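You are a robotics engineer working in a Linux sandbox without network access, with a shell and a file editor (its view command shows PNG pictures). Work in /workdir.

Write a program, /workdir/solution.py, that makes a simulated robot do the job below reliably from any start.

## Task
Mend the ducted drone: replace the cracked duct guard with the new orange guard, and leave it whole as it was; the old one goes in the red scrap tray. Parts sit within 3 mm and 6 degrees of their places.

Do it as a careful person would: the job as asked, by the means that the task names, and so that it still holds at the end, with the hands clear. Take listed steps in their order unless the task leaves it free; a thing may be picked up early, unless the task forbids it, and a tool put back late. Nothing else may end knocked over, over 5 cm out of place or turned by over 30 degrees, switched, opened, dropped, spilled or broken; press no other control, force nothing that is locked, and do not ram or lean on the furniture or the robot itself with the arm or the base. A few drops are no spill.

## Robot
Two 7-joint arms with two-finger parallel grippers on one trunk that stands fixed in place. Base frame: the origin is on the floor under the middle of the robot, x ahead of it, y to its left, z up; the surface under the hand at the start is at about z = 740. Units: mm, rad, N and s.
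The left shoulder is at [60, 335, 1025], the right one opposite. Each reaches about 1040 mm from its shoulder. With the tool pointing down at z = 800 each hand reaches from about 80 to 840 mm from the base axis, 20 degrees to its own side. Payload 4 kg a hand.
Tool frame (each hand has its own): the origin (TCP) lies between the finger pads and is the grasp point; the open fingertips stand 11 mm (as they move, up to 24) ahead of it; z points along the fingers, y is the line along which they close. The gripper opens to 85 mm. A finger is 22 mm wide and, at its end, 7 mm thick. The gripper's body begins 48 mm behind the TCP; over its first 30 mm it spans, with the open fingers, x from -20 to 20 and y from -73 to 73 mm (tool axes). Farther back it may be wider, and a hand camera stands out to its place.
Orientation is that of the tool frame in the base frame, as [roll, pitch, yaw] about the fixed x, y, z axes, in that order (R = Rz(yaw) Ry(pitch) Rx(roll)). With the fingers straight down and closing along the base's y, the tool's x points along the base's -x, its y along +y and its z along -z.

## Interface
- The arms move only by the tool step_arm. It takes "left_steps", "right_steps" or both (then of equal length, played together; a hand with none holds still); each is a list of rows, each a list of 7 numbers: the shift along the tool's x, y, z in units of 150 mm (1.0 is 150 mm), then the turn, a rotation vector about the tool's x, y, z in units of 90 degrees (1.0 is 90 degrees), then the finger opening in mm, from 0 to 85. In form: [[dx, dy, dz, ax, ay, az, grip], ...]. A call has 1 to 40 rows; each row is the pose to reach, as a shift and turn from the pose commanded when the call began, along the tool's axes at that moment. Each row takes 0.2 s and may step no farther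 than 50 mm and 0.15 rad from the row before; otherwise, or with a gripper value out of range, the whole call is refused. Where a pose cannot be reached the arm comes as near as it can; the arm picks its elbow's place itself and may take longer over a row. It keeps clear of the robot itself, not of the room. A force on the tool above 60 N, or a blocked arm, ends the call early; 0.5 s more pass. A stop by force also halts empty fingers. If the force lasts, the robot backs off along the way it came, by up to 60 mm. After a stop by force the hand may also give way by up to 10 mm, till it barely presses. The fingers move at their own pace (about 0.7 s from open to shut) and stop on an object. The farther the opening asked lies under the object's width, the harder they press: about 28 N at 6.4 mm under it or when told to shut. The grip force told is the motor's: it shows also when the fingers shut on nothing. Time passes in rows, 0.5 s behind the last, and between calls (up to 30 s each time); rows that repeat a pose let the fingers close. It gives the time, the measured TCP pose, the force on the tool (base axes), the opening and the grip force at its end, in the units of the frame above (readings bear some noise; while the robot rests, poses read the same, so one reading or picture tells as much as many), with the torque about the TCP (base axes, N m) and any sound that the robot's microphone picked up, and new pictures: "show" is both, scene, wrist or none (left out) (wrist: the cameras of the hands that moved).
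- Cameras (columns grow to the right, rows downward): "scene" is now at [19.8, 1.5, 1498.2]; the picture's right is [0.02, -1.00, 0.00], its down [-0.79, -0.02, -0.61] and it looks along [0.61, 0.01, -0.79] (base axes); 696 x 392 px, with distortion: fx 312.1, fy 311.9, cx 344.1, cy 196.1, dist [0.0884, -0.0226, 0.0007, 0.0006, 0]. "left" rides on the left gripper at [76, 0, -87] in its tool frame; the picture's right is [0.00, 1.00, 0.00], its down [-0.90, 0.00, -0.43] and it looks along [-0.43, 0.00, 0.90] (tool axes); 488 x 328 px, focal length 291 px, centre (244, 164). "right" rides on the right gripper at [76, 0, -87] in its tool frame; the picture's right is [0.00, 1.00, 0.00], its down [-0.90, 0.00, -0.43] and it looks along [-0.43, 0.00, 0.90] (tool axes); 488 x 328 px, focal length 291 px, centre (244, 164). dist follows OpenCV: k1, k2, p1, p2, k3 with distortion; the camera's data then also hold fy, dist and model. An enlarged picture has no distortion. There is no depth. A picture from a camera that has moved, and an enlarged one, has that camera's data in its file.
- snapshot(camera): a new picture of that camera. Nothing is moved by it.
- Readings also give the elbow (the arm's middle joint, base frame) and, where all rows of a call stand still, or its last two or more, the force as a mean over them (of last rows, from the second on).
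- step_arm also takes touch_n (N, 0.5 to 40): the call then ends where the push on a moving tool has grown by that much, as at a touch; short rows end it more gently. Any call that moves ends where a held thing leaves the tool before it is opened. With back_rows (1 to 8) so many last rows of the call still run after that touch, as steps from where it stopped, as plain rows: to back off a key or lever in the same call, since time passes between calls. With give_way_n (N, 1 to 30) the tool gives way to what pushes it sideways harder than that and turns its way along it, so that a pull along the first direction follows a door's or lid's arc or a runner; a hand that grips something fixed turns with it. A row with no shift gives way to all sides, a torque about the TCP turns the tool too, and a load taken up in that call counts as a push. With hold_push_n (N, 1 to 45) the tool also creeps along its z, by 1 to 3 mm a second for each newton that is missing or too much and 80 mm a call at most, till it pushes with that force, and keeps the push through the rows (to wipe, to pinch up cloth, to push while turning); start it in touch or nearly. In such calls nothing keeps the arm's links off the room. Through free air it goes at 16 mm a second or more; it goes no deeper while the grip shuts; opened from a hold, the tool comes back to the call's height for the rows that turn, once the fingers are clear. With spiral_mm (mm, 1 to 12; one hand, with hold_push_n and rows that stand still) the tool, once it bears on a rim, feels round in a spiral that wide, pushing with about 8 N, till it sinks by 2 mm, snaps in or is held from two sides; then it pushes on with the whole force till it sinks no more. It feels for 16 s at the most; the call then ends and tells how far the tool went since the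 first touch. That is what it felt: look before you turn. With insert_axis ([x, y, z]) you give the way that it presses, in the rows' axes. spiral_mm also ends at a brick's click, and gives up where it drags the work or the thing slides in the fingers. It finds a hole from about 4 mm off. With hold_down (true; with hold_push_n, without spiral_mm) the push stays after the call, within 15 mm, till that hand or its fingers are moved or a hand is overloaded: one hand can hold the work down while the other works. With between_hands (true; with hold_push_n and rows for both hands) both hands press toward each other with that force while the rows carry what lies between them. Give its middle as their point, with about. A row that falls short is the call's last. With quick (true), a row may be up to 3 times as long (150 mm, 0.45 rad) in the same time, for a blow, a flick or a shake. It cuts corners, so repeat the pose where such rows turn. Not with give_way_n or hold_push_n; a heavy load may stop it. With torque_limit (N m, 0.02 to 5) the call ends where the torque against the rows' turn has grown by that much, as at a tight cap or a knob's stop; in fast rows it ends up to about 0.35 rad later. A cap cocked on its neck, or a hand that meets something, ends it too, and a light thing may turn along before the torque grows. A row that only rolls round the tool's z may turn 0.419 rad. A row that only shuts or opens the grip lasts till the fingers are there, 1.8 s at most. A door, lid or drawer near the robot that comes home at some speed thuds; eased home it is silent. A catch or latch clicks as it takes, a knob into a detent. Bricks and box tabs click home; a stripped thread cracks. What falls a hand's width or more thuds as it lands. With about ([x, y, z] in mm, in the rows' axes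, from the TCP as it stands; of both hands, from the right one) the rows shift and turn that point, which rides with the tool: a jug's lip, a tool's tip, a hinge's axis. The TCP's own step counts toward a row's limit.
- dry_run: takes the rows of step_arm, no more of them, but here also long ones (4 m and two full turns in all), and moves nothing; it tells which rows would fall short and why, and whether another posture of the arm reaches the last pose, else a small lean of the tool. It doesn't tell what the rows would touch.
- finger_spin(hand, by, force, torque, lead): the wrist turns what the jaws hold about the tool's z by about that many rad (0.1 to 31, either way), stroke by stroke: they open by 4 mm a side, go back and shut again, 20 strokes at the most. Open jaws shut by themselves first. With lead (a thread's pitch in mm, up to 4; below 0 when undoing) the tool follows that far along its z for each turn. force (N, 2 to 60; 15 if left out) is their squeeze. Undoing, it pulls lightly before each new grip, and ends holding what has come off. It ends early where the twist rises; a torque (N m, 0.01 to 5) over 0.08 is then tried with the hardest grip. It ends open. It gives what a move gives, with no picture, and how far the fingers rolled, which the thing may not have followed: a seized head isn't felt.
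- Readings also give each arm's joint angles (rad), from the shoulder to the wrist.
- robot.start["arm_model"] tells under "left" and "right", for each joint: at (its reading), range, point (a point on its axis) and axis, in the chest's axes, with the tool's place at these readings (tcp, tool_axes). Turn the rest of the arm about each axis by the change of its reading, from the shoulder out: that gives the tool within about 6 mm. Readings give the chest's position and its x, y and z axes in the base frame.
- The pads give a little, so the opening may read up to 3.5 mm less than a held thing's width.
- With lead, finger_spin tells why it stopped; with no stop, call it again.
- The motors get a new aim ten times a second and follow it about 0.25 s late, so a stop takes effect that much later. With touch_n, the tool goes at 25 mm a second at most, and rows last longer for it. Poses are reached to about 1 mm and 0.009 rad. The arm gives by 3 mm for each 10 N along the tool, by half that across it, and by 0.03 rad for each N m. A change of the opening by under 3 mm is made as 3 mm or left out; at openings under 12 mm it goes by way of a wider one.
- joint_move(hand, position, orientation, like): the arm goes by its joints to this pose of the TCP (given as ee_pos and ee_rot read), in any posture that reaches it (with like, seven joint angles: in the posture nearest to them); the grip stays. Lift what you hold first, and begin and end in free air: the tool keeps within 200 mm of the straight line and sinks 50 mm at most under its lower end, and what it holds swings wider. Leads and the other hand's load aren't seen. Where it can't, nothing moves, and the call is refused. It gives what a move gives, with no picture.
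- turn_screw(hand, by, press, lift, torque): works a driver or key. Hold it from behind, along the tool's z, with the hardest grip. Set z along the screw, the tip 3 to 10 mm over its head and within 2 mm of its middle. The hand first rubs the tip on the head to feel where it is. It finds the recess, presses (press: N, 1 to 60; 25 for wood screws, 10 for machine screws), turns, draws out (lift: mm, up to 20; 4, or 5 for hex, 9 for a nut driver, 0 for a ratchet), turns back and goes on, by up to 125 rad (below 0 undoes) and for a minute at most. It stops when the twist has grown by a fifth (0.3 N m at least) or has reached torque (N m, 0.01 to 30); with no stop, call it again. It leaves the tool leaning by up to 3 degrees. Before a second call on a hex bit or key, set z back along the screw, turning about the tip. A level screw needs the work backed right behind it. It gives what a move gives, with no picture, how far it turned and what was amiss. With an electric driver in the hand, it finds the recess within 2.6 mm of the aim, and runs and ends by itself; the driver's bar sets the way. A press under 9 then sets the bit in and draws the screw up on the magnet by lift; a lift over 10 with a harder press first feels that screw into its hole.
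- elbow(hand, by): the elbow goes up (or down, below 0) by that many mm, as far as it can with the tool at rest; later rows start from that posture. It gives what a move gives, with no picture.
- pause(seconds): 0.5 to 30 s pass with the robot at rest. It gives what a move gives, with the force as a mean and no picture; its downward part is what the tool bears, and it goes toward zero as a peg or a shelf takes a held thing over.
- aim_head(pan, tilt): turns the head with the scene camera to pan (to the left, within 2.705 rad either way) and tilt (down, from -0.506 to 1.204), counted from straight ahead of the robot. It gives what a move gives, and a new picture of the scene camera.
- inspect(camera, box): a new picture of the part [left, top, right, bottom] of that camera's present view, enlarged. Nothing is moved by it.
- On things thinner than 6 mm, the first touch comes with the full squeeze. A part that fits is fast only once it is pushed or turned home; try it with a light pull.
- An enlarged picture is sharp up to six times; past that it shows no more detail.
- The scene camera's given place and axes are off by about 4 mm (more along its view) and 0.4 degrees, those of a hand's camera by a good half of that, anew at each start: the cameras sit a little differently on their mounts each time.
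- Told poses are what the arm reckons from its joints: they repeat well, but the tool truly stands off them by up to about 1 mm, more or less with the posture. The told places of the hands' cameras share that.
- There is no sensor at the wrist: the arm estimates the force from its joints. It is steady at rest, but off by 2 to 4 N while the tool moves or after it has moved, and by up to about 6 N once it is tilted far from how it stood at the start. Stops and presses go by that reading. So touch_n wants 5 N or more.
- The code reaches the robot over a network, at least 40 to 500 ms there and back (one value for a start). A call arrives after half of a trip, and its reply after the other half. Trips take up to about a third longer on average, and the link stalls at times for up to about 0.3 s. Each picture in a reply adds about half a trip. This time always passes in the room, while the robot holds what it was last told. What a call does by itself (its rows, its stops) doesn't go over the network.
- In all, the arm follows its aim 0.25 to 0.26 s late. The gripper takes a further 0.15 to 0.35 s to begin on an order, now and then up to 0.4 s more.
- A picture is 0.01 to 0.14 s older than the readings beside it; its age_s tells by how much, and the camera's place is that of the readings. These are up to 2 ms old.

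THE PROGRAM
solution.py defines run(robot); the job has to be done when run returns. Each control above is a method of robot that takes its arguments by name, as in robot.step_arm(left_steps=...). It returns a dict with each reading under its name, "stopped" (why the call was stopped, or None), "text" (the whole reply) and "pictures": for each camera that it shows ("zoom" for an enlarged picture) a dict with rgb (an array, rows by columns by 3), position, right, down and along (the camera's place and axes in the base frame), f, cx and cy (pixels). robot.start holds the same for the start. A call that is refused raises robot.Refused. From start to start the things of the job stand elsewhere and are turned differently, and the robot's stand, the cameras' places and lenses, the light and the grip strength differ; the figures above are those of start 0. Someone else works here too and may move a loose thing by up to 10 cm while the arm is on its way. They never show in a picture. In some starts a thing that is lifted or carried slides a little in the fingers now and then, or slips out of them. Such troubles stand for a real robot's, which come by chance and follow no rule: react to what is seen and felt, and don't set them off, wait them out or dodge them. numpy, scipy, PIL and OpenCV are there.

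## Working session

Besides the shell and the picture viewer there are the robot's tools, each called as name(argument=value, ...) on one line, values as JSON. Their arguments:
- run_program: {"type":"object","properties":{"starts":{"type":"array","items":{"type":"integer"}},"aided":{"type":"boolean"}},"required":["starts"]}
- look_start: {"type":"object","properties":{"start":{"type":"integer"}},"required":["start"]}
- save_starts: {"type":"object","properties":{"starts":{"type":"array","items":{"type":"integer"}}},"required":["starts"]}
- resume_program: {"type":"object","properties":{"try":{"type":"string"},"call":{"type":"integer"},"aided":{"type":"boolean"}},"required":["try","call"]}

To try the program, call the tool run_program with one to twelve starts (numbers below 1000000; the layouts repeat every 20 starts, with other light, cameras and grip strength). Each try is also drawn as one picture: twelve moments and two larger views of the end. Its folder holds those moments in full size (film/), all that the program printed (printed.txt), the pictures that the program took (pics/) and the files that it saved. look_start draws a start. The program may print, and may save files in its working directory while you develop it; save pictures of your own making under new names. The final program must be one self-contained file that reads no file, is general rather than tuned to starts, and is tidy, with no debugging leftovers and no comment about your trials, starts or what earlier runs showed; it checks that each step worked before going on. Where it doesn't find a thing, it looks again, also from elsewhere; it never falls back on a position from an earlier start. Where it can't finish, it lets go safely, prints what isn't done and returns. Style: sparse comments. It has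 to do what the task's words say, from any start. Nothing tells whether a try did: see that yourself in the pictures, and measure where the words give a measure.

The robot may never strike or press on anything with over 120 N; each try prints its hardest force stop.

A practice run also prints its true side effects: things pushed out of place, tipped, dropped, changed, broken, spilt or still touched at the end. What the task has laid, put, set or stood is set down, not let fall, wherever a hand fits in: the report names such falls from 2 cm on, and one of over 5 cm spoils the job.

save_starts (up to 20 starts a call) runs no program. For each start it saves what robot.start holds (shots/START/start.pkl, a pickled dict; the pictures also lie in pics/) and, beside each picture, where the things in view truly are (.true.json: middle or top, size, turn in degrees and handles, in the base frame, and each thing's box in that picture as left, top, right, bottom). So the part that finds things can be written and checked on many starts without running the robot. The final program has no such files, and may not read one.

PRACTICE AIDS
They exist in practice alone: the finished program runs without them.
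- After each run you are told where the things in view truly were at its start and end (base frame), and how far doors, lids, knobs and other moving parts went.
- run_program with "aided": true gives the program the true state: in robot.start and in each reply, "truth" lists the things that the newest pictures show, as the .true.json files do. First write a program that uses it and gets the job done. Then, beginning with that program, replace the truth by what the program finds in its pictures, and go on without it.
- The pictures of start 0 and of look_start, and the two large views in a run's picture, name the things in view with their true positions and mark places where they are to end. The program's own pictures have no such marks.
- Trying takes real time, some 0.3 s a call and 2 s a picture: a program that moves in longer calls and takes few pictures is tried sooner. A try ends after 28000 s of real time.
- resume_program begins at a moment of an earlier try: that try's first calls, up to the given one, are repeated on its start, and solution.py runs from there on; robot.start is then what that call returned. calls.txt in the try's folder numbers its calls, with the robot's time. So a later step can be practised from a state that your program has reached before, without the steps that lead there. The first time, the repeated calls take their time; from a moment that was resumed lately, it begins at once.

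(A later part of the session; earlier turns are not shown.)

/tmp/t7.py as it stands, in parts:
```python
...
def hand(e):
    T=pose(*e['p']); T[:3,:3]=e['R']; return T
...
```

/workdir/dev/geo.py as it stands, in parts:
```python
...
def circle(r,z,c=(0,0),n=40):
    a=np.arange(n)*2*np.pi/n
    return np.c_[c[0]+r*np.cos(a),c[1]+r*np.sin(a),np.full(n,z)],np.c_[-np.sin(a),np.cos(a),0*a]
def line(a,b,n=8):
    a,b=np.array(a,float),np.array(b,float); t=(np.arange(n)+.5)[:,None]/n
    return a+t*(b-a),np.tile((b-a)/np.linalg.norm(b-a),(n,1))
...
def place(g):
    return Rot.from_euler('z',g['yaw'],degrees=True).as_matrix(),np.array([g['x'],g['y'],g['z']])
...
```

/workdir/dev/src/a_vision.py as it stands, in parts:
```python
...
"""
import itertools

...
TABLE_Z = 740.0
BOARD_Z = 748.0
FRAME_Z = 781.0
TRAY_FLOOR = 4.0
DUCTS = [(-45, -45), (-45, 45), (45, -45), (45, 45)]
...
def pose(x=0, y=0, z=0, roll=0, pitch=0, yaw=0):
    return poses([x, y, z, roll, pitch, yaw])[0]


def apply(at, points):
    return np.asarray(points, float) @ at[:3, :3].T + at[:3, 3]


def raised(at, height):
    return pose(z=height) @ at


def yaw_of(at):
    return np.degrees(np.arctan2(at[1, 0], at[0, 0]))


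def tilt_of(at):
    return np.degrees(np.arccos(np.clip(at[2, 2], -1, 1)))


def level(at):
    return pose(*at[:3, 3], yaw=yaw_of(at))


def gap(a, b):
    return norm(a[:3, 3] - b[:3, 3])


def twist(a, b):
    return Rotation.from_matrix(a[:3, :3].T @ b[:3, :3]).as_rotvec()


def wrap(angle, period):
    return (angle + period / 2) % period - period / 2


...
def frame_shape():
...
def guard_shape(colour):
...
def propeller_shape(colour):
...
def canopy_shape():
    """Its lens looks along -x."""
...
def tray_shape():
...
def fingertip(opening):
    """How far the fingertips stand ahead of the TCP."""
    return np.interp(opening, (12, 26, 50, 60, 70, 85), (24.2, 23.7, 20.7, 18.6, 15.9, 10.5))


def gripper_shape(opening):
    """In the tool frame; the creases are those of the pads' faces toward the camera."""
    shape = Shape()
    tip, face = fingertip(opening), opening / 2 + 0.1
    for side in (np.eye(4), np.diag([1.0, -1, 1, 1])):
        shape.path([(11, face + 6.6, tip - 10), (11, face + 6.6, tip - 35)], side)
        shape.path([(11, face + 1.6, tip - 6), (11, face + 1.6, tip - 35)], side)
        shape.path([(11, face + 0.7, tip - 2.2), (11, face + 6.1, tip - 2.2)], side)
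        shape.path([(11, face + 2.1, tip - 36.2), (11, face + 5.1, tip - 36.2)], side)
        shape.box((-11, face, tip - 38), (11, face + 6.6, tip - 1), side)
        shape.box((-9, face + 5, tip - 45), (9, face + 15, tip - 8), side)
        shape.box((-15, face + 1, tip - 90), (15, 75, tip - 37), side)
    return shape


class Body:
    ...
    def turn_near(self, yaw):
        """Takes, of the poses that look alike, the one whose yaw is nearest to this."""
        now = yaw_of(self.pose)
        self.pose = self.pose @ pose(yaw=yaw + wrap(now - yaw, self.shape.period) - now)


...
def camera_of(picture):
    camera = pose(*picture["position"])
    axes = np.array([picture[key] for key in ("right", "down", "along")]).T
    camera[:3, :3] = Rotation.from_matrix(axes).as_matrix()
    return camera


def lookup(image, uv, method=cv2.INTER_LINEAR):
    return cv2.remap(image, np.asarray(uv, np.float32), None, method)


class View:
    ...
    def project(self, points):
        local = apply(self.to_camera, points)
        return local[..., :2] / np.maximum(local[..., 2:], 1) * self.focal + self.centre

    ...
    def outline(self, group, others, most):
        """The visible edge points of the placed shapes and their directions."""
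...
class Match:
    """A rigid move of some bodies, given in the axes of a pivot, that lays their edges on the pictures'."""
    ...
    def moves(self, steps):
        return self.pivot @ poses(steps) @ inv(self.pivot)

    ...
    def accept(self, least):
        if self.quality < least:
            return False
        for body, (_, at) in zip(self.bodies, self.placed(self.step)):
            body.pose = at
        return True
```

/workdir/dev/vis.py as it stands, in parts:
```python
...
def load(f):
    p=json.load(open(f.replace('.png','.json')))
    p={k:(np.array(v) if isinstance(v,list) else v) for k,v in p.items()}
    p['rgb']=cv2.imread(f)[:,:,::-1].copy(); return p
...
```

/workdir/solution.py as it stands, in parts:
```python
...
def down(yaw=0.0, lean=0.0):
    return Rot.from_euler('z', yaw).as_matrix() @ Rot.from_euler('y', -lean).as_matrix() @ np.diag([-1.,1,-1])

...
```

View /tmp/a.png

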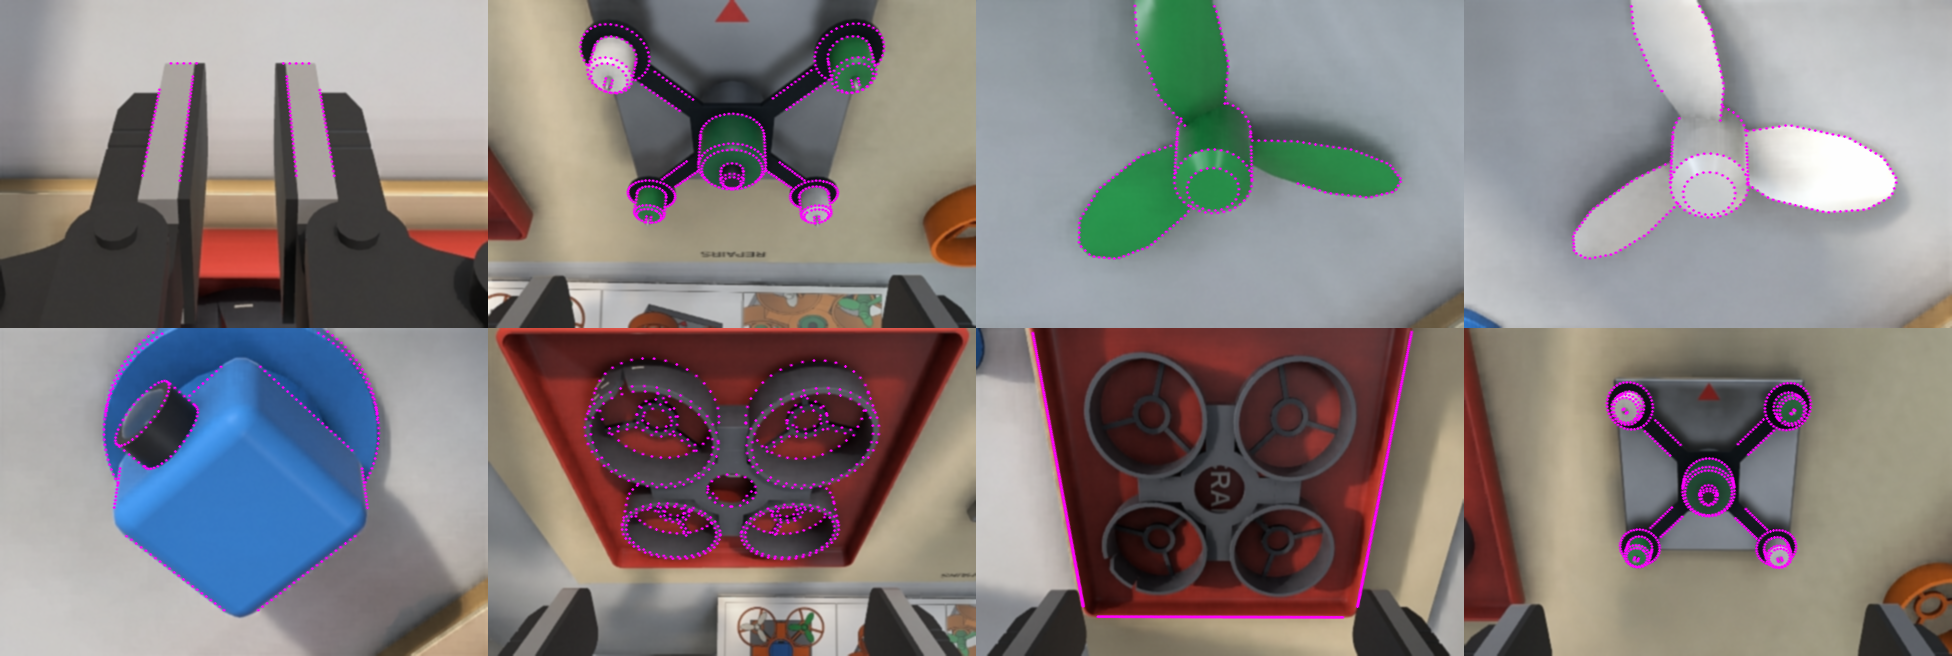

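```bash
cd /workdir/dev/src; sed -i 's/(15, 75, tip - 37), side/(15, 75, tip - 42), side/; s/shape.box((-15, face + 1, tip - 90)/shape.box((-13, face + 1, tip - 90)/; s/(15, 75, tip - 42)/(13, 75, tip - 41)/' a_vision.py
cat > b_arm.py <<'E'


class Camera:
    def __init__(self, robot, name, picture):
        self.robot, self.name, self.lens = robot, name, picture
        self.pose, self.mount = camera_of(picture), np.eye(4)

    def picture(self, at, radius):
        """A new picture, enlarged to a level square round a place."""
        corners = at[:3, 3] + [(x, y, z) for x in (radius, -radius) for y in (radius, -radius) for z in (0, 20)]
        local = apply(inv(self.pose), corners)
        uv = local[:, :2] / np.maximum(local[:, 2:], 20) * self.lens["f"] + (self.lens["cx"], self.lens["cy"])
        size = np.array(self.lens["rgb"].shape[1::-1])
        low, high = np.clip([uv.min(0), uv.max(0)], 0, size)
        half = size * np.clip(((high - low) / size).max(), 1 / 5, 1) / 2
        middle = np.clip((low + high) / 2, half, size - half)
        box = [int(round(v)) for v in (*(middle - half), *(middle + half))]
        return self.robot.inspect(camera=self.name, box=box)["pictures"]["zoom"]

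    def view(self, at, radius):
        return View(self.picture(at, radius), self.mount)


# ---------------------------------------------------------------- arms

DOWN = pose(roll=180, yaw=180)
WRIST = (0, 0, -310)
WRIST_REACH = 700


class Trouble(Exception):
    """A step did not work."""


class Arm:
    def __init__(self, robot, name):
        self.robot, self.name = robot, name
        self.side = 1 if name == "left" else -1
        self.shoulder = np.array([60, 335 * self.side, 1025])
        self.camera = Camera(robot, name, robot.start["pictures"][name])
        self.camera_seat = inv(self.told_pose(robot.start)) @ self.camera.pose
        self.dither = np.random.default_rng(0)
        self.load, self.hold = None, None
        self.read(robot.start)
        self.aim, self.grip = self.hand, min(self.opening, 85.0)

    def told_pose(self, reply):
        return pose(*reply[self.name + "_ee_pos"], *np.degrees(reply[self.name + "_ee_rot"]))

    def read(self, reply):
        self.hand = self.told_pose(reply)
        self.camera.pose = self.hand @ self.camera_seat
        self.opening = reply[self.name + "_opening"]
        self.force = np.array(reply[self.name + "_wrist_force"])
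        self.elbow = np.array(reply[self.name + "_elbow"])
        self.heard = " ".join(line for line in reply["text"].splitlines() if line.startswith("heard"))
        if self.load:
            self.load.pose = self.hand @ self.hold

    @property
    def fingers(self):
        return Body("fingers", gripper_shape(self.opening), self.hand)

    def stretch(self, hand):
        return norm(apply(hand, WRIST) - self.shoulder)

    def carrying(self, at):
        """The hand's pose that brings its load to a pose."""
        return at @ inv(self.hold)

    def go(self, *goals, grip=None, pace=40.0, wait=0, **options):
        """Moves straight through the goals, pace mm a row. False if a touch stopped it."""
        self.grip = self.grip if grip is None else grip
        track = [self.aim]
        for goal in goals or [self.aim]:
            start = track[-1]
            turn = twist(start, goal)
            count = int(max(gap(start, goal) / pace, norm(turn) / 0.12)) + 1
            for share in np.arange(1, count + 1) / count:
                track.append(pose(*(start[:3, 3] + share * (goal[:3, 3] - start[:3, 3]))))
                track[-1][:3, :3] = start[:3, :3] @ Rotation.from_rotvec(share * turn).as_matrix()
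            track += [goal] * (wait if goal is (goals or [goal])[-1] else 1)
        for first in range(1, len(track), 40):
            chunk = track[first:first + 40]
            rows = [[*(inv(self.aim) @ at)[:3, 3] / 150, *twist(self.aim, at) / (np.pi / 2), self.grip] for at in chunk]
            reply = self.robot.step_arm(**{self.name + "_steps": np.array(rows).tolist()}, **options)
            self.read(reply)
            stopped = reply["stopped"]
            self.aim = self.hand if stopped else chunk[-1]
            if stopped and "as was asked" in stopped:
                return False
            if stopped:
                raise Trouble(f"the {self.name} arm was stopped: {stopped}")
        return True

    def settle(self, goal, within=0.4):
        """Corrects till the fingertips are that near to their place sideways; joints move in small steps."""
        tip = pose(z=fingertip(self.opening) + 5)
        self.go(goal, pace=15)
        for _ in range(8):
            error = (self.hand @ tip - goal @ tip)[:3, 3]
            turn = twist(goal, self.hand)
            if norm(error[:2]) < within and abs(error[2]) < 2 * within and norm(turn) < 0.006:
                return
            gain = 1.0 if norm(error) > 1.2 else 0.5
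            self.aim = pose(*gain * error) @ self.aim @ tip @ pose(0, 0, 0, *np.degrees(gain * turn)) @ inv(tip)
            self.go(goal @ tip @ pose(0, 0, 0, *self.dither.uniform(-0.08, 0.08, 3)) @ inv(tip))
            goal = goal
        if norm(error) > 2.5:
            raise Trouble(f"the {self.name} hand does not reach its place")

    def travel(self, goal, floor, grip=None):
        """Rises to the height floor, crosses over and comes down."""
        stops = [goal]
        if norm((goal - self.aim)[:2, 3]) > 20 or norm(twist(self.aim, goal)) > 0.3:
            stops = [raised(at, floor - at[2, 3]) for at in (self.aim, goal) if at[2, 3] < floor] + stops
        self.go(*stops, grip=grip, pace=25 if self.load else 40)
        if self.side * self.elbow[1] > 430:
            self.lift_elbow()

    def lift_elbow(self):
        """Keeps the elbow over the table, away from what stands beside it."""
        self.read(self.robot.elbow(hand=self.name, by=150))

    def rest(self):
        self.travel(pose(400, 380 * self.side, 1000) @ DOWN, 900)

    def calibrate(self):
        """Corrects the camera's place by where it sees the finger pads."""
        for opening in (50, 26, 70):
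            self.go(grip=opening, wait=4)
            picture = self.camera.picture(self.hand @ pose(z=15), opening / 2 + 20)
            match = Match([View(picture)], [self.fingers], [], self.hand)
            if match.search((7, 7, 7, 0, 0, 0), (4, 4, 4, 0.01, 0.01, 0.01), guesses=3).quality > 0.6:
                camera = camera_of(picture)
                self.camera.mount = inv(camera) @ inv(match.moves(match.step)[0]) @ camera
                return
        raise Trouble(f"the {self.name} camera does not show its fingers")
E
cat > c_job.py <<'E'


# ---------------------------------------------------------------- the job

# tip: where the fingertips go, in the part's frame; entry: how high over its seat the part first meets the drone.
Kind = namedtuple("Kind", "tip top width open shut entry snaps")
CANOPY = Kind(tip=(0, 0, 10), top=28, width=30, open=50, shut=15, entry=7, snaps=True)
PROPELLER = Kind(tip=(0, 0, 7.8), top=16, width=12, open=26, shut=0, entry=7, snaps=True)
GUARD = Kind(tip=(-45, 0, 8), top=24, width=25, open=38, shut=10, entry=14, snaps=False)

STANDING = (99, 99, 1.5, 0.4, 0.4, 99)
SURE = 0.45
SAG = 0.3  # mm that the arm gives for each N along the tool


class Part(Body):
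    def __init__(self, name, shape, kind, seat, at):
        super().__init__(name, shape, at)
        self.kind, self.seat, self.seated = kind, seat, False


class Job:
    def __init__(self, robot):
        self.robot = robot
        self.left, self.right = Arm(robot, "left"), Arm(robot, "right")
        self.frame = Body("drone", frame_shape(), pose(620, 0, FRAME_Z))
        self.tray = Body("scrap tray", tray_shape(), pose(620, -250, BOARD_Z))
        self.old = Part("cracked guard", guard_shape("plain"), GUARD, pose(), self.frame.pose)
        self.new = Part("orange guard", guard_shape("orange"), GUARD, pose(), pose(560, 250, BOARD_Z))
        self.old.seated = True
        self.parts, self.small = [self.old, self.new], []
        self.head, self.active = None, None

    # ---- seeing

    def group(self, body):
        """The bodies that move with this one, put level."""
        if body is not self.frame and not getattr(body, "seated", False):
            body.pose = level(body.pose)
            return [body]
        self.frame.pose = level(self.frame.pose)
        seated = [part for part in self.parts if part.seated]
        for part in seated:
            part.pose = self.frame.pose @ part.seat
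        return [self.frame] + seated

    def match(self, views, bodies, pivot=None):
        others = [self.frame, self.tray, self.left.fingers, self.right.fingers] + self.parts
        return Match(views, bodies, others, level(bodies[0].pose) if pivot is None else pivot)

    def follow(self, views, body):
        """Finds a body close to where it is thought to be."""
        group = self.group(body)
        turn = min(np.degrees(10 / group[0].shape.radius), 30)
        if not self.match(views, group).search((16, 16, 0, 0, 0, turn), STANDING).accept(SURE):
            return False
        if len(group) > 1:
            self.match(views, [body]).search((1, 1, 0, 0, 0, 0), (1, 1, 1, 0.3, 0.3, 2)).accept(SURE)
        return True

    def scan(self, camera, body, middle, reach):
        """Looks for a body, turned any way, within reach of a place."""
        start = body.pose
        lead = self.group(body)[0]
        known = lead.pose
        lead.pose = pose(*middle, known[2, 3], yaw=yaw_of(known))
        group = self.group(body)
        view = camera.view(lead.pose, reach + lead.shape.radius)
        match = self.match([view], group)
        match.others = []
        match.search((reach, reach, 0, 0, 0, lead.shape.period / 2), (99, 99, 3, 0.6, 0.6, 99), guesses=8)
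        if match.accept(SURE):
            lead.pose[2, 3] = known[2, 3]
            lead.turn_near(yaw_of(known))
            self.group(body)
            return True
        lead.pose = known
        self.group(body)
        body.pose = start
        return False

    def search(self, body):
        """Looks all over the table with the head, then with a free hand from above."""
        last = self.group(body)[0].pose[:2, 3]
        tiles = sorted(itertools.product((330, 600), (-400, -130, 130, 400)), key=lambda tile: norm(tile - last))
        if any(self.scan(self.head, body, tile, 140) for tile in [last] + tiles):
            return
        raise Trouble(f"the {body.name} is not to be seen")

    def approach(self, arm, body, hover, floor, focus, grip=None):
        """Brings the hand to hover() and finds the body from there; follows it if it has been moved."""
        for _ in range(5):
            arm.travel(hover(), floor, grip)
            views = [arm.camera.view(at, radius) for at, radius in focus()]
            if arm.load:
                self.check_hold(arm, views[-1])
            if not self.follow(views, body):
                self.step_aside(arm)
                self.search(body)
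            elif gap(hover(), arm.hand) < 12:
                return
        raise Trouble(f"the {body.name} cannot be made out from close by")

    def step_aside(self, arm):
        if arm.load:
            at = arm.load.pose
            arm.travel(pose(380 - at[0, 3], 380 * arm.side - at[1, 3], FRAME_Z + 40 - at[2, 3]) @ arm.aim, self.floor(arm))
        else:
            arm.rest()

    def check_hold(self, arm, view):
        """Measures how the load sits in the fingers."""
        part = arm.load
        pinch = arm.hand @ pose(z=fingertip(arm.opening) - 4)
        if abs(arm.opening - part.kind.width) < 4:
            for span, guesses in (((2, 0, 2, 0, 3, 0), 1), ((8, 0, 8, 0, 25, 8), 4)):
                if self.match([view], [part], pinch).search(span, (5, 0.6, 5, 1.5, 15, 10), guesses).accept(SURE):
                    arm.hold = inv(arm.hand) @ part.pose
                    return
        raise Trouble(f"the {part.name} is no longer well held")

    def survey(self):
        for arm in (self.left, self.right):
            arm.lift_elbow()
            arm.rest()
            arm.calibrate()
        self.head = Camera(self.robot, "scene", self.robot.aim_head(pan=0.0, tilt=0.95)["pictures"]["scene"])
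        for body in (self.frame, self.tray, self.new):
            self.search(body)
        self.spots = self.free_spots()
        arm = self.use(self.nearer_arm())
        self.approach(arm, self.frame, lambda: pose(*self.frame.pose[:2, 3], FRAME_Z + 125) @ DOWN, 900,
                      lambda: [(self.frame.pose, 85)], grip=85)
        view = arm.camera.view(self.frame.pose, 80)
        self.note_part(view, pose(z=20.1), [("canopy", canopy_shape(), CANOPY)])
        for x, y in DUCTS:
            self.note_part(view, pose(x, y, 14), [("green propeller", propeller_shape("green"), PROPELLER),
                                                  ("white propeller", propeller_shape("plain"), PROPELLER)])

    def note_part(self, view, seat, options):
        """Notes which of these parts is on a seat, and how it is turned."""
        parts = [Part(name, shape, kind, seat, self.frame.pose @ seat) for name, shape, kind in options]
        best = max((self.match([view], [part]).search((1, 1, 0, 0, 0, part.shape.period / 2), (1, 1, 1, 0.3, 0.3, 99), 4)
                    for part in parts), key=lambda match: match.quality)
        if not best.accept(SURE):
            raise Trouble(f"no {options[0][0].split()[-1]} is seen in its place on the drone")
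        part = best.bodies[0]
        part.seat, part.seated = seat @ pose(yaw=yaw_of(inv(self.frame.pose) @ part.pose)), True
        self.parts.append(part)
        self.small.append(part)

    def free_spots(self):
        """Bare places on the table between the robot and the drone, the handiest first."""
        x, y = self.frame.pose[:2, 3]
        view = self.head.view(pose(x - 230, y, TABLE_Z), 260)
        busy = norm(view.directions, axis=2)
        disc = np.array([(u, v, 0) for u in range(-50, 51, 3) for v in range(-50, 51, 3) if np.hypot(u, v) < 50])
        spots = [np.array([u, v, TABLE_Z]) for u in x - np.arange(175, 300, 10) for v in y + np.arange(-240, 241, 10)]
        side = self.nearer_arm().side
        return sorted(spots, key=lambda spot: norm(spot[:2] - (x, y + 30 * side))
                      + 3000 * np.mean(lookup(busy, view.project(spot + disc)[None]) > 0.6))

    # ---- handling

    def nearer_arm(self):
        return self.left if self.frame.pose[1, 3] > 0 else self.right

    def use(self, arm):
        if self.active not in (None, arm):
            self.active.rest()
        self.active = arm
        return arm

    def floor(self, arm):
        """The height at which the hand and its load pass over the drone."""
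        top = max(part.pose[2, 3] + part.kind.top for part in self.parts if part is not arm.load)
        below = arm.hand[2, 3] - arm.load.pose[2, 3] if arm.load else 24
        return max(top, FRAME_Z + 27) + 12 + below

    def seat_of(self, part):
        return level(self.frame.pose @ part.seat)

    def grasp(self, arm, part):
        """The hand's pose for gripping a part, leaning just enough to reach its seat too."""
        kind = part.kind
        if kind is GUARD:
            if not part.seated:
                part.turn_near(20 * arm.side)
            return level(part.pose) @ pose(*kind.tip) @ DOWN @ pose(z=-fingertip(kind.width))
        square = -yaw_of(part.seat) if kind is PROPELLER else wrap(yaw_of(part.seat), 180) - yaw_of(part.seat)
        for lean in range(0, 21, 2):
            grip = pose(*kind.tip, yaw=square) @ pose(z=0.1 * lean, pitch=-lean) @ DOWN @ pose(z=-fingertip(kind.width))
            if arm.stretch(raised(self.seat_of(part) @ grip, 30)) < WRIST_REACH:
                break
        return level(part.pose) @ grip

    def pick(self, arm, part):
        kind = part.kind
        clear = kind.top - kind.tip[2] + 3
        self.approach(arm, part, lambda: raised(self.grasp(arm, part), clear + 15), self.floor(arm),
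                      lambda: [(part.pose, part.shape.radius + (25 if part.seated else 15))], grip=kind.open)
        grasp = self.grasp(arm, part)
        arm.settle(raised(grasp, clear), 0.8)
        if not arm.go(grasp, pace=4, touch_n=8):
            raise Trouble(f"the fingers met something on their way to the {part.name}")
        arm.settle(grasp, 0.5)
        arm.go(grip=kind.shut, wait=5)
        if abs(arm.opening - kind.width) > 3:
            raise Trouble(f"the fingers did not shut on the {part.name}")
        arm.load, arm.hold = part, inv(arm.hand) @ part.pose
        if part.seated:
            self.pull_off(arm, part)

    def pull_off(self, arm, part):
        arm.go(raised(arm.aim, 7), pace=0.7)
        part.seated = False
        arm.go(raised(arm.aim, part.kind.entry), pace=4)

    def let_go(self, arm):
        part, arm.load = arm.load, None
        arm.go(grip=part.kind.open, wait=4)
        arm.go(raised(arm.aim, part.kind.top - part.kind.tip[2] + 18), pace=12)

    def set_down(self, arm, target):
        part = arm.load
        arm.settle(arm.carrying(raised(target, 4)), 0.8)
        arm.go(arm.carrying(raised(target, -0.8)), pace=1.2, touch_n=7)
        self.let_go(arm)
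        if not self.follow([arm.camera.view(part.pose, part.shape.radius + 15)], part):
            raise Trouble(f"the {part.name} does not stand where it was set down")

    def park(self, arm, part):
        others = [body for body in self.parts + [self.frame, self.tray] if body is not part]
        spot = next(spot for spot in self.spots
                    if all(norm(spot[:2] - body.pose[:2, 3]) > 1.15 * body.shape.radius + 42 for body in others))
        target = pose(*spot, yaw=yaw_of(part.seat))
        arm.travel(arm.carrying(raised(target, 25)), self.floor(arm))
        self.check_hold(arm, arm.camera.view(part.pose, 40))
        self.set_down(arm, target)

    def scrap(self, arm, part):
        self.approach(arm, self.tray, lambda: arm.carrying(raised(level(self.tray.pose), 60)), self.floor(arm),
                      lambda: [(self.tray.pose, 150)])
        self.set_down(arm, raised(level(self.tray.pose), TRAY_FLOOR))

    def fit(self, arm, part):
        kind = part.kind
        for _ in range(4):
            self.approach(arm, self.frame, lambda: arm.carrying(raised(self.seat_of(part), kind.entry + 11)), self.floor(arm),
                          lambda: [(self.frame.pose, 90)] + [(raised(self.seat_of(part), 8), 36)] * (kind is not GUARD))
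            seat = self.seat_of(part)
            arm.settle(arm.carrying(raised(seat, kind.entry + 1.5)), 0.35)
            hold = arm.hold
            free = arm.go(arm.carrying(raised(seat, 2.5)), pace=1, touch_n=7)
            self.check_hold(arm, arm.camera.view(part.pose, part.shape.radius + 5))
            if part.pose[2, 3] - seat[2, 3] < 4 and tilt_of(part.pose) < 3:
                break
            arm.go(raised(arm.hand, 15), pace=4)
        else:
            raise Trouble(f"the {part.name} does not go onto its seat")
        for push in (22, 28, 34) if kind.snaps else (8,):
            arm.go(raised(arm.aim, seat[2, 3] + 1 - SAG * push - (arm.aim @ arm.hold)[2, 3]), pace=1, wait=1)
            if "snap" in arm.heard:
                break
        arm.go(raised(arm.aim, arm.hand[2, 3] - 0.5 - arm.aim[2, 3]), pace=2)
        part.seated = True
        self.let_go(arm)

    def move(self, arm, part, deliver):
        self.use(arm)
        self.pick(arm, part)
        deliver(arm, part)

    def mend(self):
        self.survey()
        for part in self.small:
            self.move(self.nearer_arm(), part, self.park)
        self.move(self.right, self.old, self.scrap)
        self.move(self.left, self.new, self.fit)
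        for part in self.small[::-1]:
            self.move(self.nearer_arm(), part, self.fit)
        self.active.rest()


def run(robot):
    job = Job(robot)
    try:
        job.mend()
    except Trouble as trouble:
        print("Not done:", trouble)
E
sed -i 's/^import itertools$/import itertools\nfrom collections import namedtuple/' a_vision.py
cat > z_debug.py <<'E'


# ======== DEV ONLY ========
import time as _time, pickle as _pickle
_N = [0]
_TRUTH = {}
def _r(a, n=1): return np.round(np.asarray(a, float), n).tolist()
def _p(T): return _r(T[:3, 3], 2) + _r([yaw_of(T), tilt_of(T)], 2)
class _Spy:
    def __init__(s, r): s.r = r; s.start = r.start; s.Refused = r.Refused; s.n = 0
    def __getattr__(s, k):
        f = getattr(s.r, k)
        def g(**kw):
            o = f(**kw); s.n += 1
            extra = [l for l in o['text'].split('\n') if l.startswith('heard') or 'reach' in l or 'short' in l]
            if k in ('step_arm', 'elbow', 'joint_move', 'pause'):
                for n in ('left', 'right'):
                    if n + '_steps' in kw or kw.get('hand') == n:
                        print(f"#{s.n} t={o['time']} {k[:5]} {n[0]} rows={len(kw.get(n + '_steps', []))} p={o[n + '_ee_pos']} F={o[n + '_wrist_force']} op={o[n + '_opening']} gf={o[n + '_gripper_force']} el={_r(o[n + '_elbow'], 0)} j7={o[n + '_joint angles'][6]}", (o['stopped'] or '')[:60], *[e[:160] for e in extra])
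            elif extra: print(f'#{s.n}', k, extra)
            if k == 'inspect':
                _TRUTH['now'] = o.get('truth') or []
                _TRUTH['call'] = s.n
            return o
        return g
_search = Match.search
def _dbg_search(s, span, sigma, guesses=1):
    t = _time.time(); _search(s, span, sigma, guesses); _N[0] += 1
    placed = s.placed(s.step); b = s.bodies[0]; tr = ''
    c = placed[0][1][:3, 3]
    near = [x for x in _TRUTH.get('now', []) if 'centre' in x and b.name.split()[-1] in x['name'] and b.name.split()[0] in x['name']]
    if near:
        x = min(near, key=lambda x: norm(np.array(x['centre'][:2]) - c[:2])); tr = f"TRUE {x['centre'][:2]} z={x['foot_top_z'][0]} yaw={x['yaw']} tilt={x['tilt']}"
    print(f"   m{_N[0]} @{_TRUTH.get('call')} {b.name}+{len(s.bodies) - 1} q={s.quality:.2f} {_p(placed[0][1])} step={_r(s.step, 2)} {tr} ({_time.time() - t:.1f}s)")
    ims = []
    for v in s.views:
        im = np.clip(v.rgb, 0, 255).astype(np.uint8).copy()
        P, D = v.outline(placed, s.others, 500)
        for u in v.project(P): cv2.circle(im, tuple(int(round(a * 16)) for a in u), 10, (255, 0, 255), -1, cv2.LINE_AA, 4)
        cv2.putText(im, f'm{_N[0]} {b.name} {s.quality:.2f}', (4, 16), 0, .55, (255, 255, 0), 1); ims.append(im)
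    cv2.imwrite(f'm{_N[0]:03d}.jpg', np.hstack(ims)[:, :, ::-1], [cv2.IMWRITE_JPEG_QUALITY, 85])
    return s
Match.search = _dbg_search
def _trace(cls, name):
    f = getattr(cls, name)
    def g(s, *a, **k):
        print('==', name, *[getattr(x, 'name', '') for x in a])
        try: return f(s, *a, **k)
        except Trouble as e:
            print('!! Trouble in', name, ':', e); raise
    setattr(cls, name, g)
for _n in _TRACED if '_TRACED' in globals() else ('pick', 'park', 'scrap', 'fit', 'search', 'pull_off', 'set_down', 'let_go'):
    if hasattr(Job, _n): _trace(Job, _n)
_run = run
def run(robot): _run(_Spy(robot))
E
cat > ../mk.sh <<'E'
#!/bin/bash
# mk.sh        -> debug build;  mk.sh final -> clean build;  mk.sh x file -> debug build + experiment
cd /workdir
cat dev/src/a_vision.py dev/src/b_arm.py dev/src/c_job.py > solution.py
if [ "$1" != final ]; then cat dev/src/z_debug.py >> solution.py; fi
if [ "$1" = x ]; then cat $2 >> solution.py; fi
python -m py_compile solution.py && wc -l solution.py
E
chmod +x ../mk.sh; ../mk.sh
```

```text
928 solution.py
```

run_program(starts=[0], aided=true)

```text
start 0: the program ran to its end; ended at 399 s after 268 calls; force stops 0; side effects: none; picture: runs/011_start0/film.png
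truly, at the start (base frame, mm): orange guard middle [664.0, 227.0, 760.0], turned -121.0 degrees; green propeller middle [615.0, -62.0, 803.0], turned -90.0 degrees; white propeller middle [615.0, 28.0, 803.0], turned -90.0 degrees; green propeller middle [525.0, 28.0, 803.0], turned -90.0 degrees; white propeller middle [525.0, -62.0, 803.0], turned -90.0 degrees; blue camera canopy middle [570.0, -10.0, 815.0], turned -90.0 degrees; cracked duct guard middle [570.0, -10.0, 793.0], turned -90.0 degrees; red scrap tray top [575.0, -260.0, 752.0], turned -90.0 degrees; red scrap tray middle [575.0, -260.0, 759.0], turned -90.0 degrees; ducted drone middle [570.0, -10.0, 778.0], turned -90.0 degrees; beige repair board middle [605.0, -10.0, 744.0], turned -90.0 degrees
truly, at the end (base frame, mm): orange guard middle [571.0, -10.0, 793.0], turned -180.0 degrees; green propeller middle [616.0, -61.0, 804.0], turned -90.0 degrees; white propeller middle [616.0, 29.0, 804.0], turned -90.0 degrees; green propeller middle [526.0, 29.0, 804.0], turned -90.0 degrees; white propeller middle [526.0, -61.0, 804.0], turned -90.0 degrees; blue camera canopy middle [571.0, -10.0, 816.0], turned -90.0 degrees; cracked duct guard middle [578.0, -260.0, 764.0], turned -90.0 degrees; red scrap tray top [575.0, -260.0, 752.0], turned -90.0 degrees; red scrap tray middle [575.0, -260.0, 759.0], turned -90.0 degrees; green swab tube middle [425.0, 705.0, 780.0], turned -90.0 degrees
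[388.7, -8.6, 793.6] F=[0.4, -0.4, 0.9] op=50.4 gf=0.1 el=[343.0, -232.0, 1320.0] j7=1.806 
#252 t=371.6 step_ r rows=6 p=[388.9, -8.6, 772.0] F=[1.4, -0.6, 0.1] op=50.4 gf=0.0 el=[351.0, -223.0, 1309.0] j7=1.78 
#253 t=372.5 step_ r rows=1 p=[389.0, -8.8, 772.1] F=[1.4, -0.6, 0.1] op=50.4 gf=0.0 el=[351.0, -223.0, 1310.0] j7=1.78 
#254 t=375.0 step_ r rows=6 p=[389.0, -8.8, 772.2] F=[1.4, -0.7, 0.2] op=29.9 gf=28.4 el=[351.0, -223.0, 1310.0] j7=1.78 
== fit right canopy
#255 t=378.8 step_ r rows=15 p=[570.8, -9.9, 852.5] F=[0.3, -2.4, -1.3] op=29.9 gf=27.9 el=[396.0, -251.0, 1265.0] j7=2.225 
   m67 @257 canopy+0 q=0.82 [570.33, -9.68, 819.77, 0.28, 0.65] step=[0.13, -0.05, -0.26, -0.01, 0.65, -0.03] TRUE [570.0, -10.0] z=821.0 yaw=-90.0 tilt=0 (0.1s)
   m68 @257 drone+5 q=0.70 [570.77, -9.64, 780.97, 0.36, 0.13] step=[0.47, -0.01, -0.59, 0.13, 0.02, 0.29] TRUE [571.0, -9.0] z=748.0 yaw=-90.0 tilt=0 (0.3s)
   m69 @257 drone+0 q=0.62 [570.44, -9.4, 780.82, 0.08, 0.19] step=[-0.34, 0.24, -0.14, 0.03, 0.07, -0.28] TRUE [571.0, -9.0] z=748.0 yaw=-90.0 tilt=0 (0.2s)
#258 t=381.0 step_ r rows=1 p=[570.4, -9.4, 842.1] F=[0.3, -1.8, -1.4] op=29.9 gf=27.6 el=[398.0, -250.0, 1263.0] j7=2.213 
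#259 t=381.9 step_ r rows=1 p=[570.4, -9.8, 842.0] F=[0.3, -1.8, -1.4] op=29.9 gf=28.1 el=[398.0, -251.0, 1263.0] j7=2.213 
#260 t=384.0 step_ r rows=7 p=[570.9, -9.8, 835.9] F=[-0.5, -1.8, -0.5] op=29.9 gf=27.9 el=[399.0, -250.0, 1260.0] j7=2.21 
   m70 @261 canopy+0 q=0.88 [570.64, -10.04, 803.33, 0.02, 0.47] step=[0.06, -0.51, -0.17, -0.2, 0.11, 0.26] TRUE [570.0, -10.0] z=804.0 yaw=-90.0 tilt=0 (0.1s)
#262 t=387.2 step_ r rows=10 p=[571.4, -9.0, 834.5] F=[-3.4, -4.0, 10.8] op=29.9 gf=27.9 el=[400.0, -249.0, 1259.0] j7=2.21 
#263 t=388.5 step_ r rows=3 p=[571.3, -8.8, 834.4] F=[-3.3, -4.2, 12.5] op=29.9 gf=27.8 el=[400.0, -248.0, 1259.0] j7=2.206 
#264 t=389.8 step_ r rows=3 p=[571.3, -8.8, 834.3] F=[-3.8, -3.7, 15.3] op=29.9 gf=27.4 el=[399.0, -248.0, 1260.0] j7=2.206 
#265 t=391.5 step_ r rows=5 p=[571.3, -9.2, 834.8] F=[-0.3, -0.8, 2.4] op=29.9 gf=27.4 el=[399.0, -248.0, 1260.0] j7=2.206 
== let_go right
#266 t=393.6 step_ r rows=5 p=[571.5, -9.6, 834.0] F=[-0.4, -1.1, -0.2] op=50.0 gf=0.0 el=[399.0, -248.0, 1260.0] j7=2.206 
#267 t=395.1 step_ r rows=4 p=[570.6, -9.5, 870.3] F=[-0.3, 0.1, -0.5] op=50.0 gf=0.0 el=[390.0, -251.0, 1274.0] j7=2.227 
#268 t=398.4 step_ r rows=13 p=[399.1, -380.1, 999.9] F=[-0.3, -1.1, -1.5] op=50.0 gf=0.0 el=[111.0, -419.0, 1433.0] j7=3.04
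```

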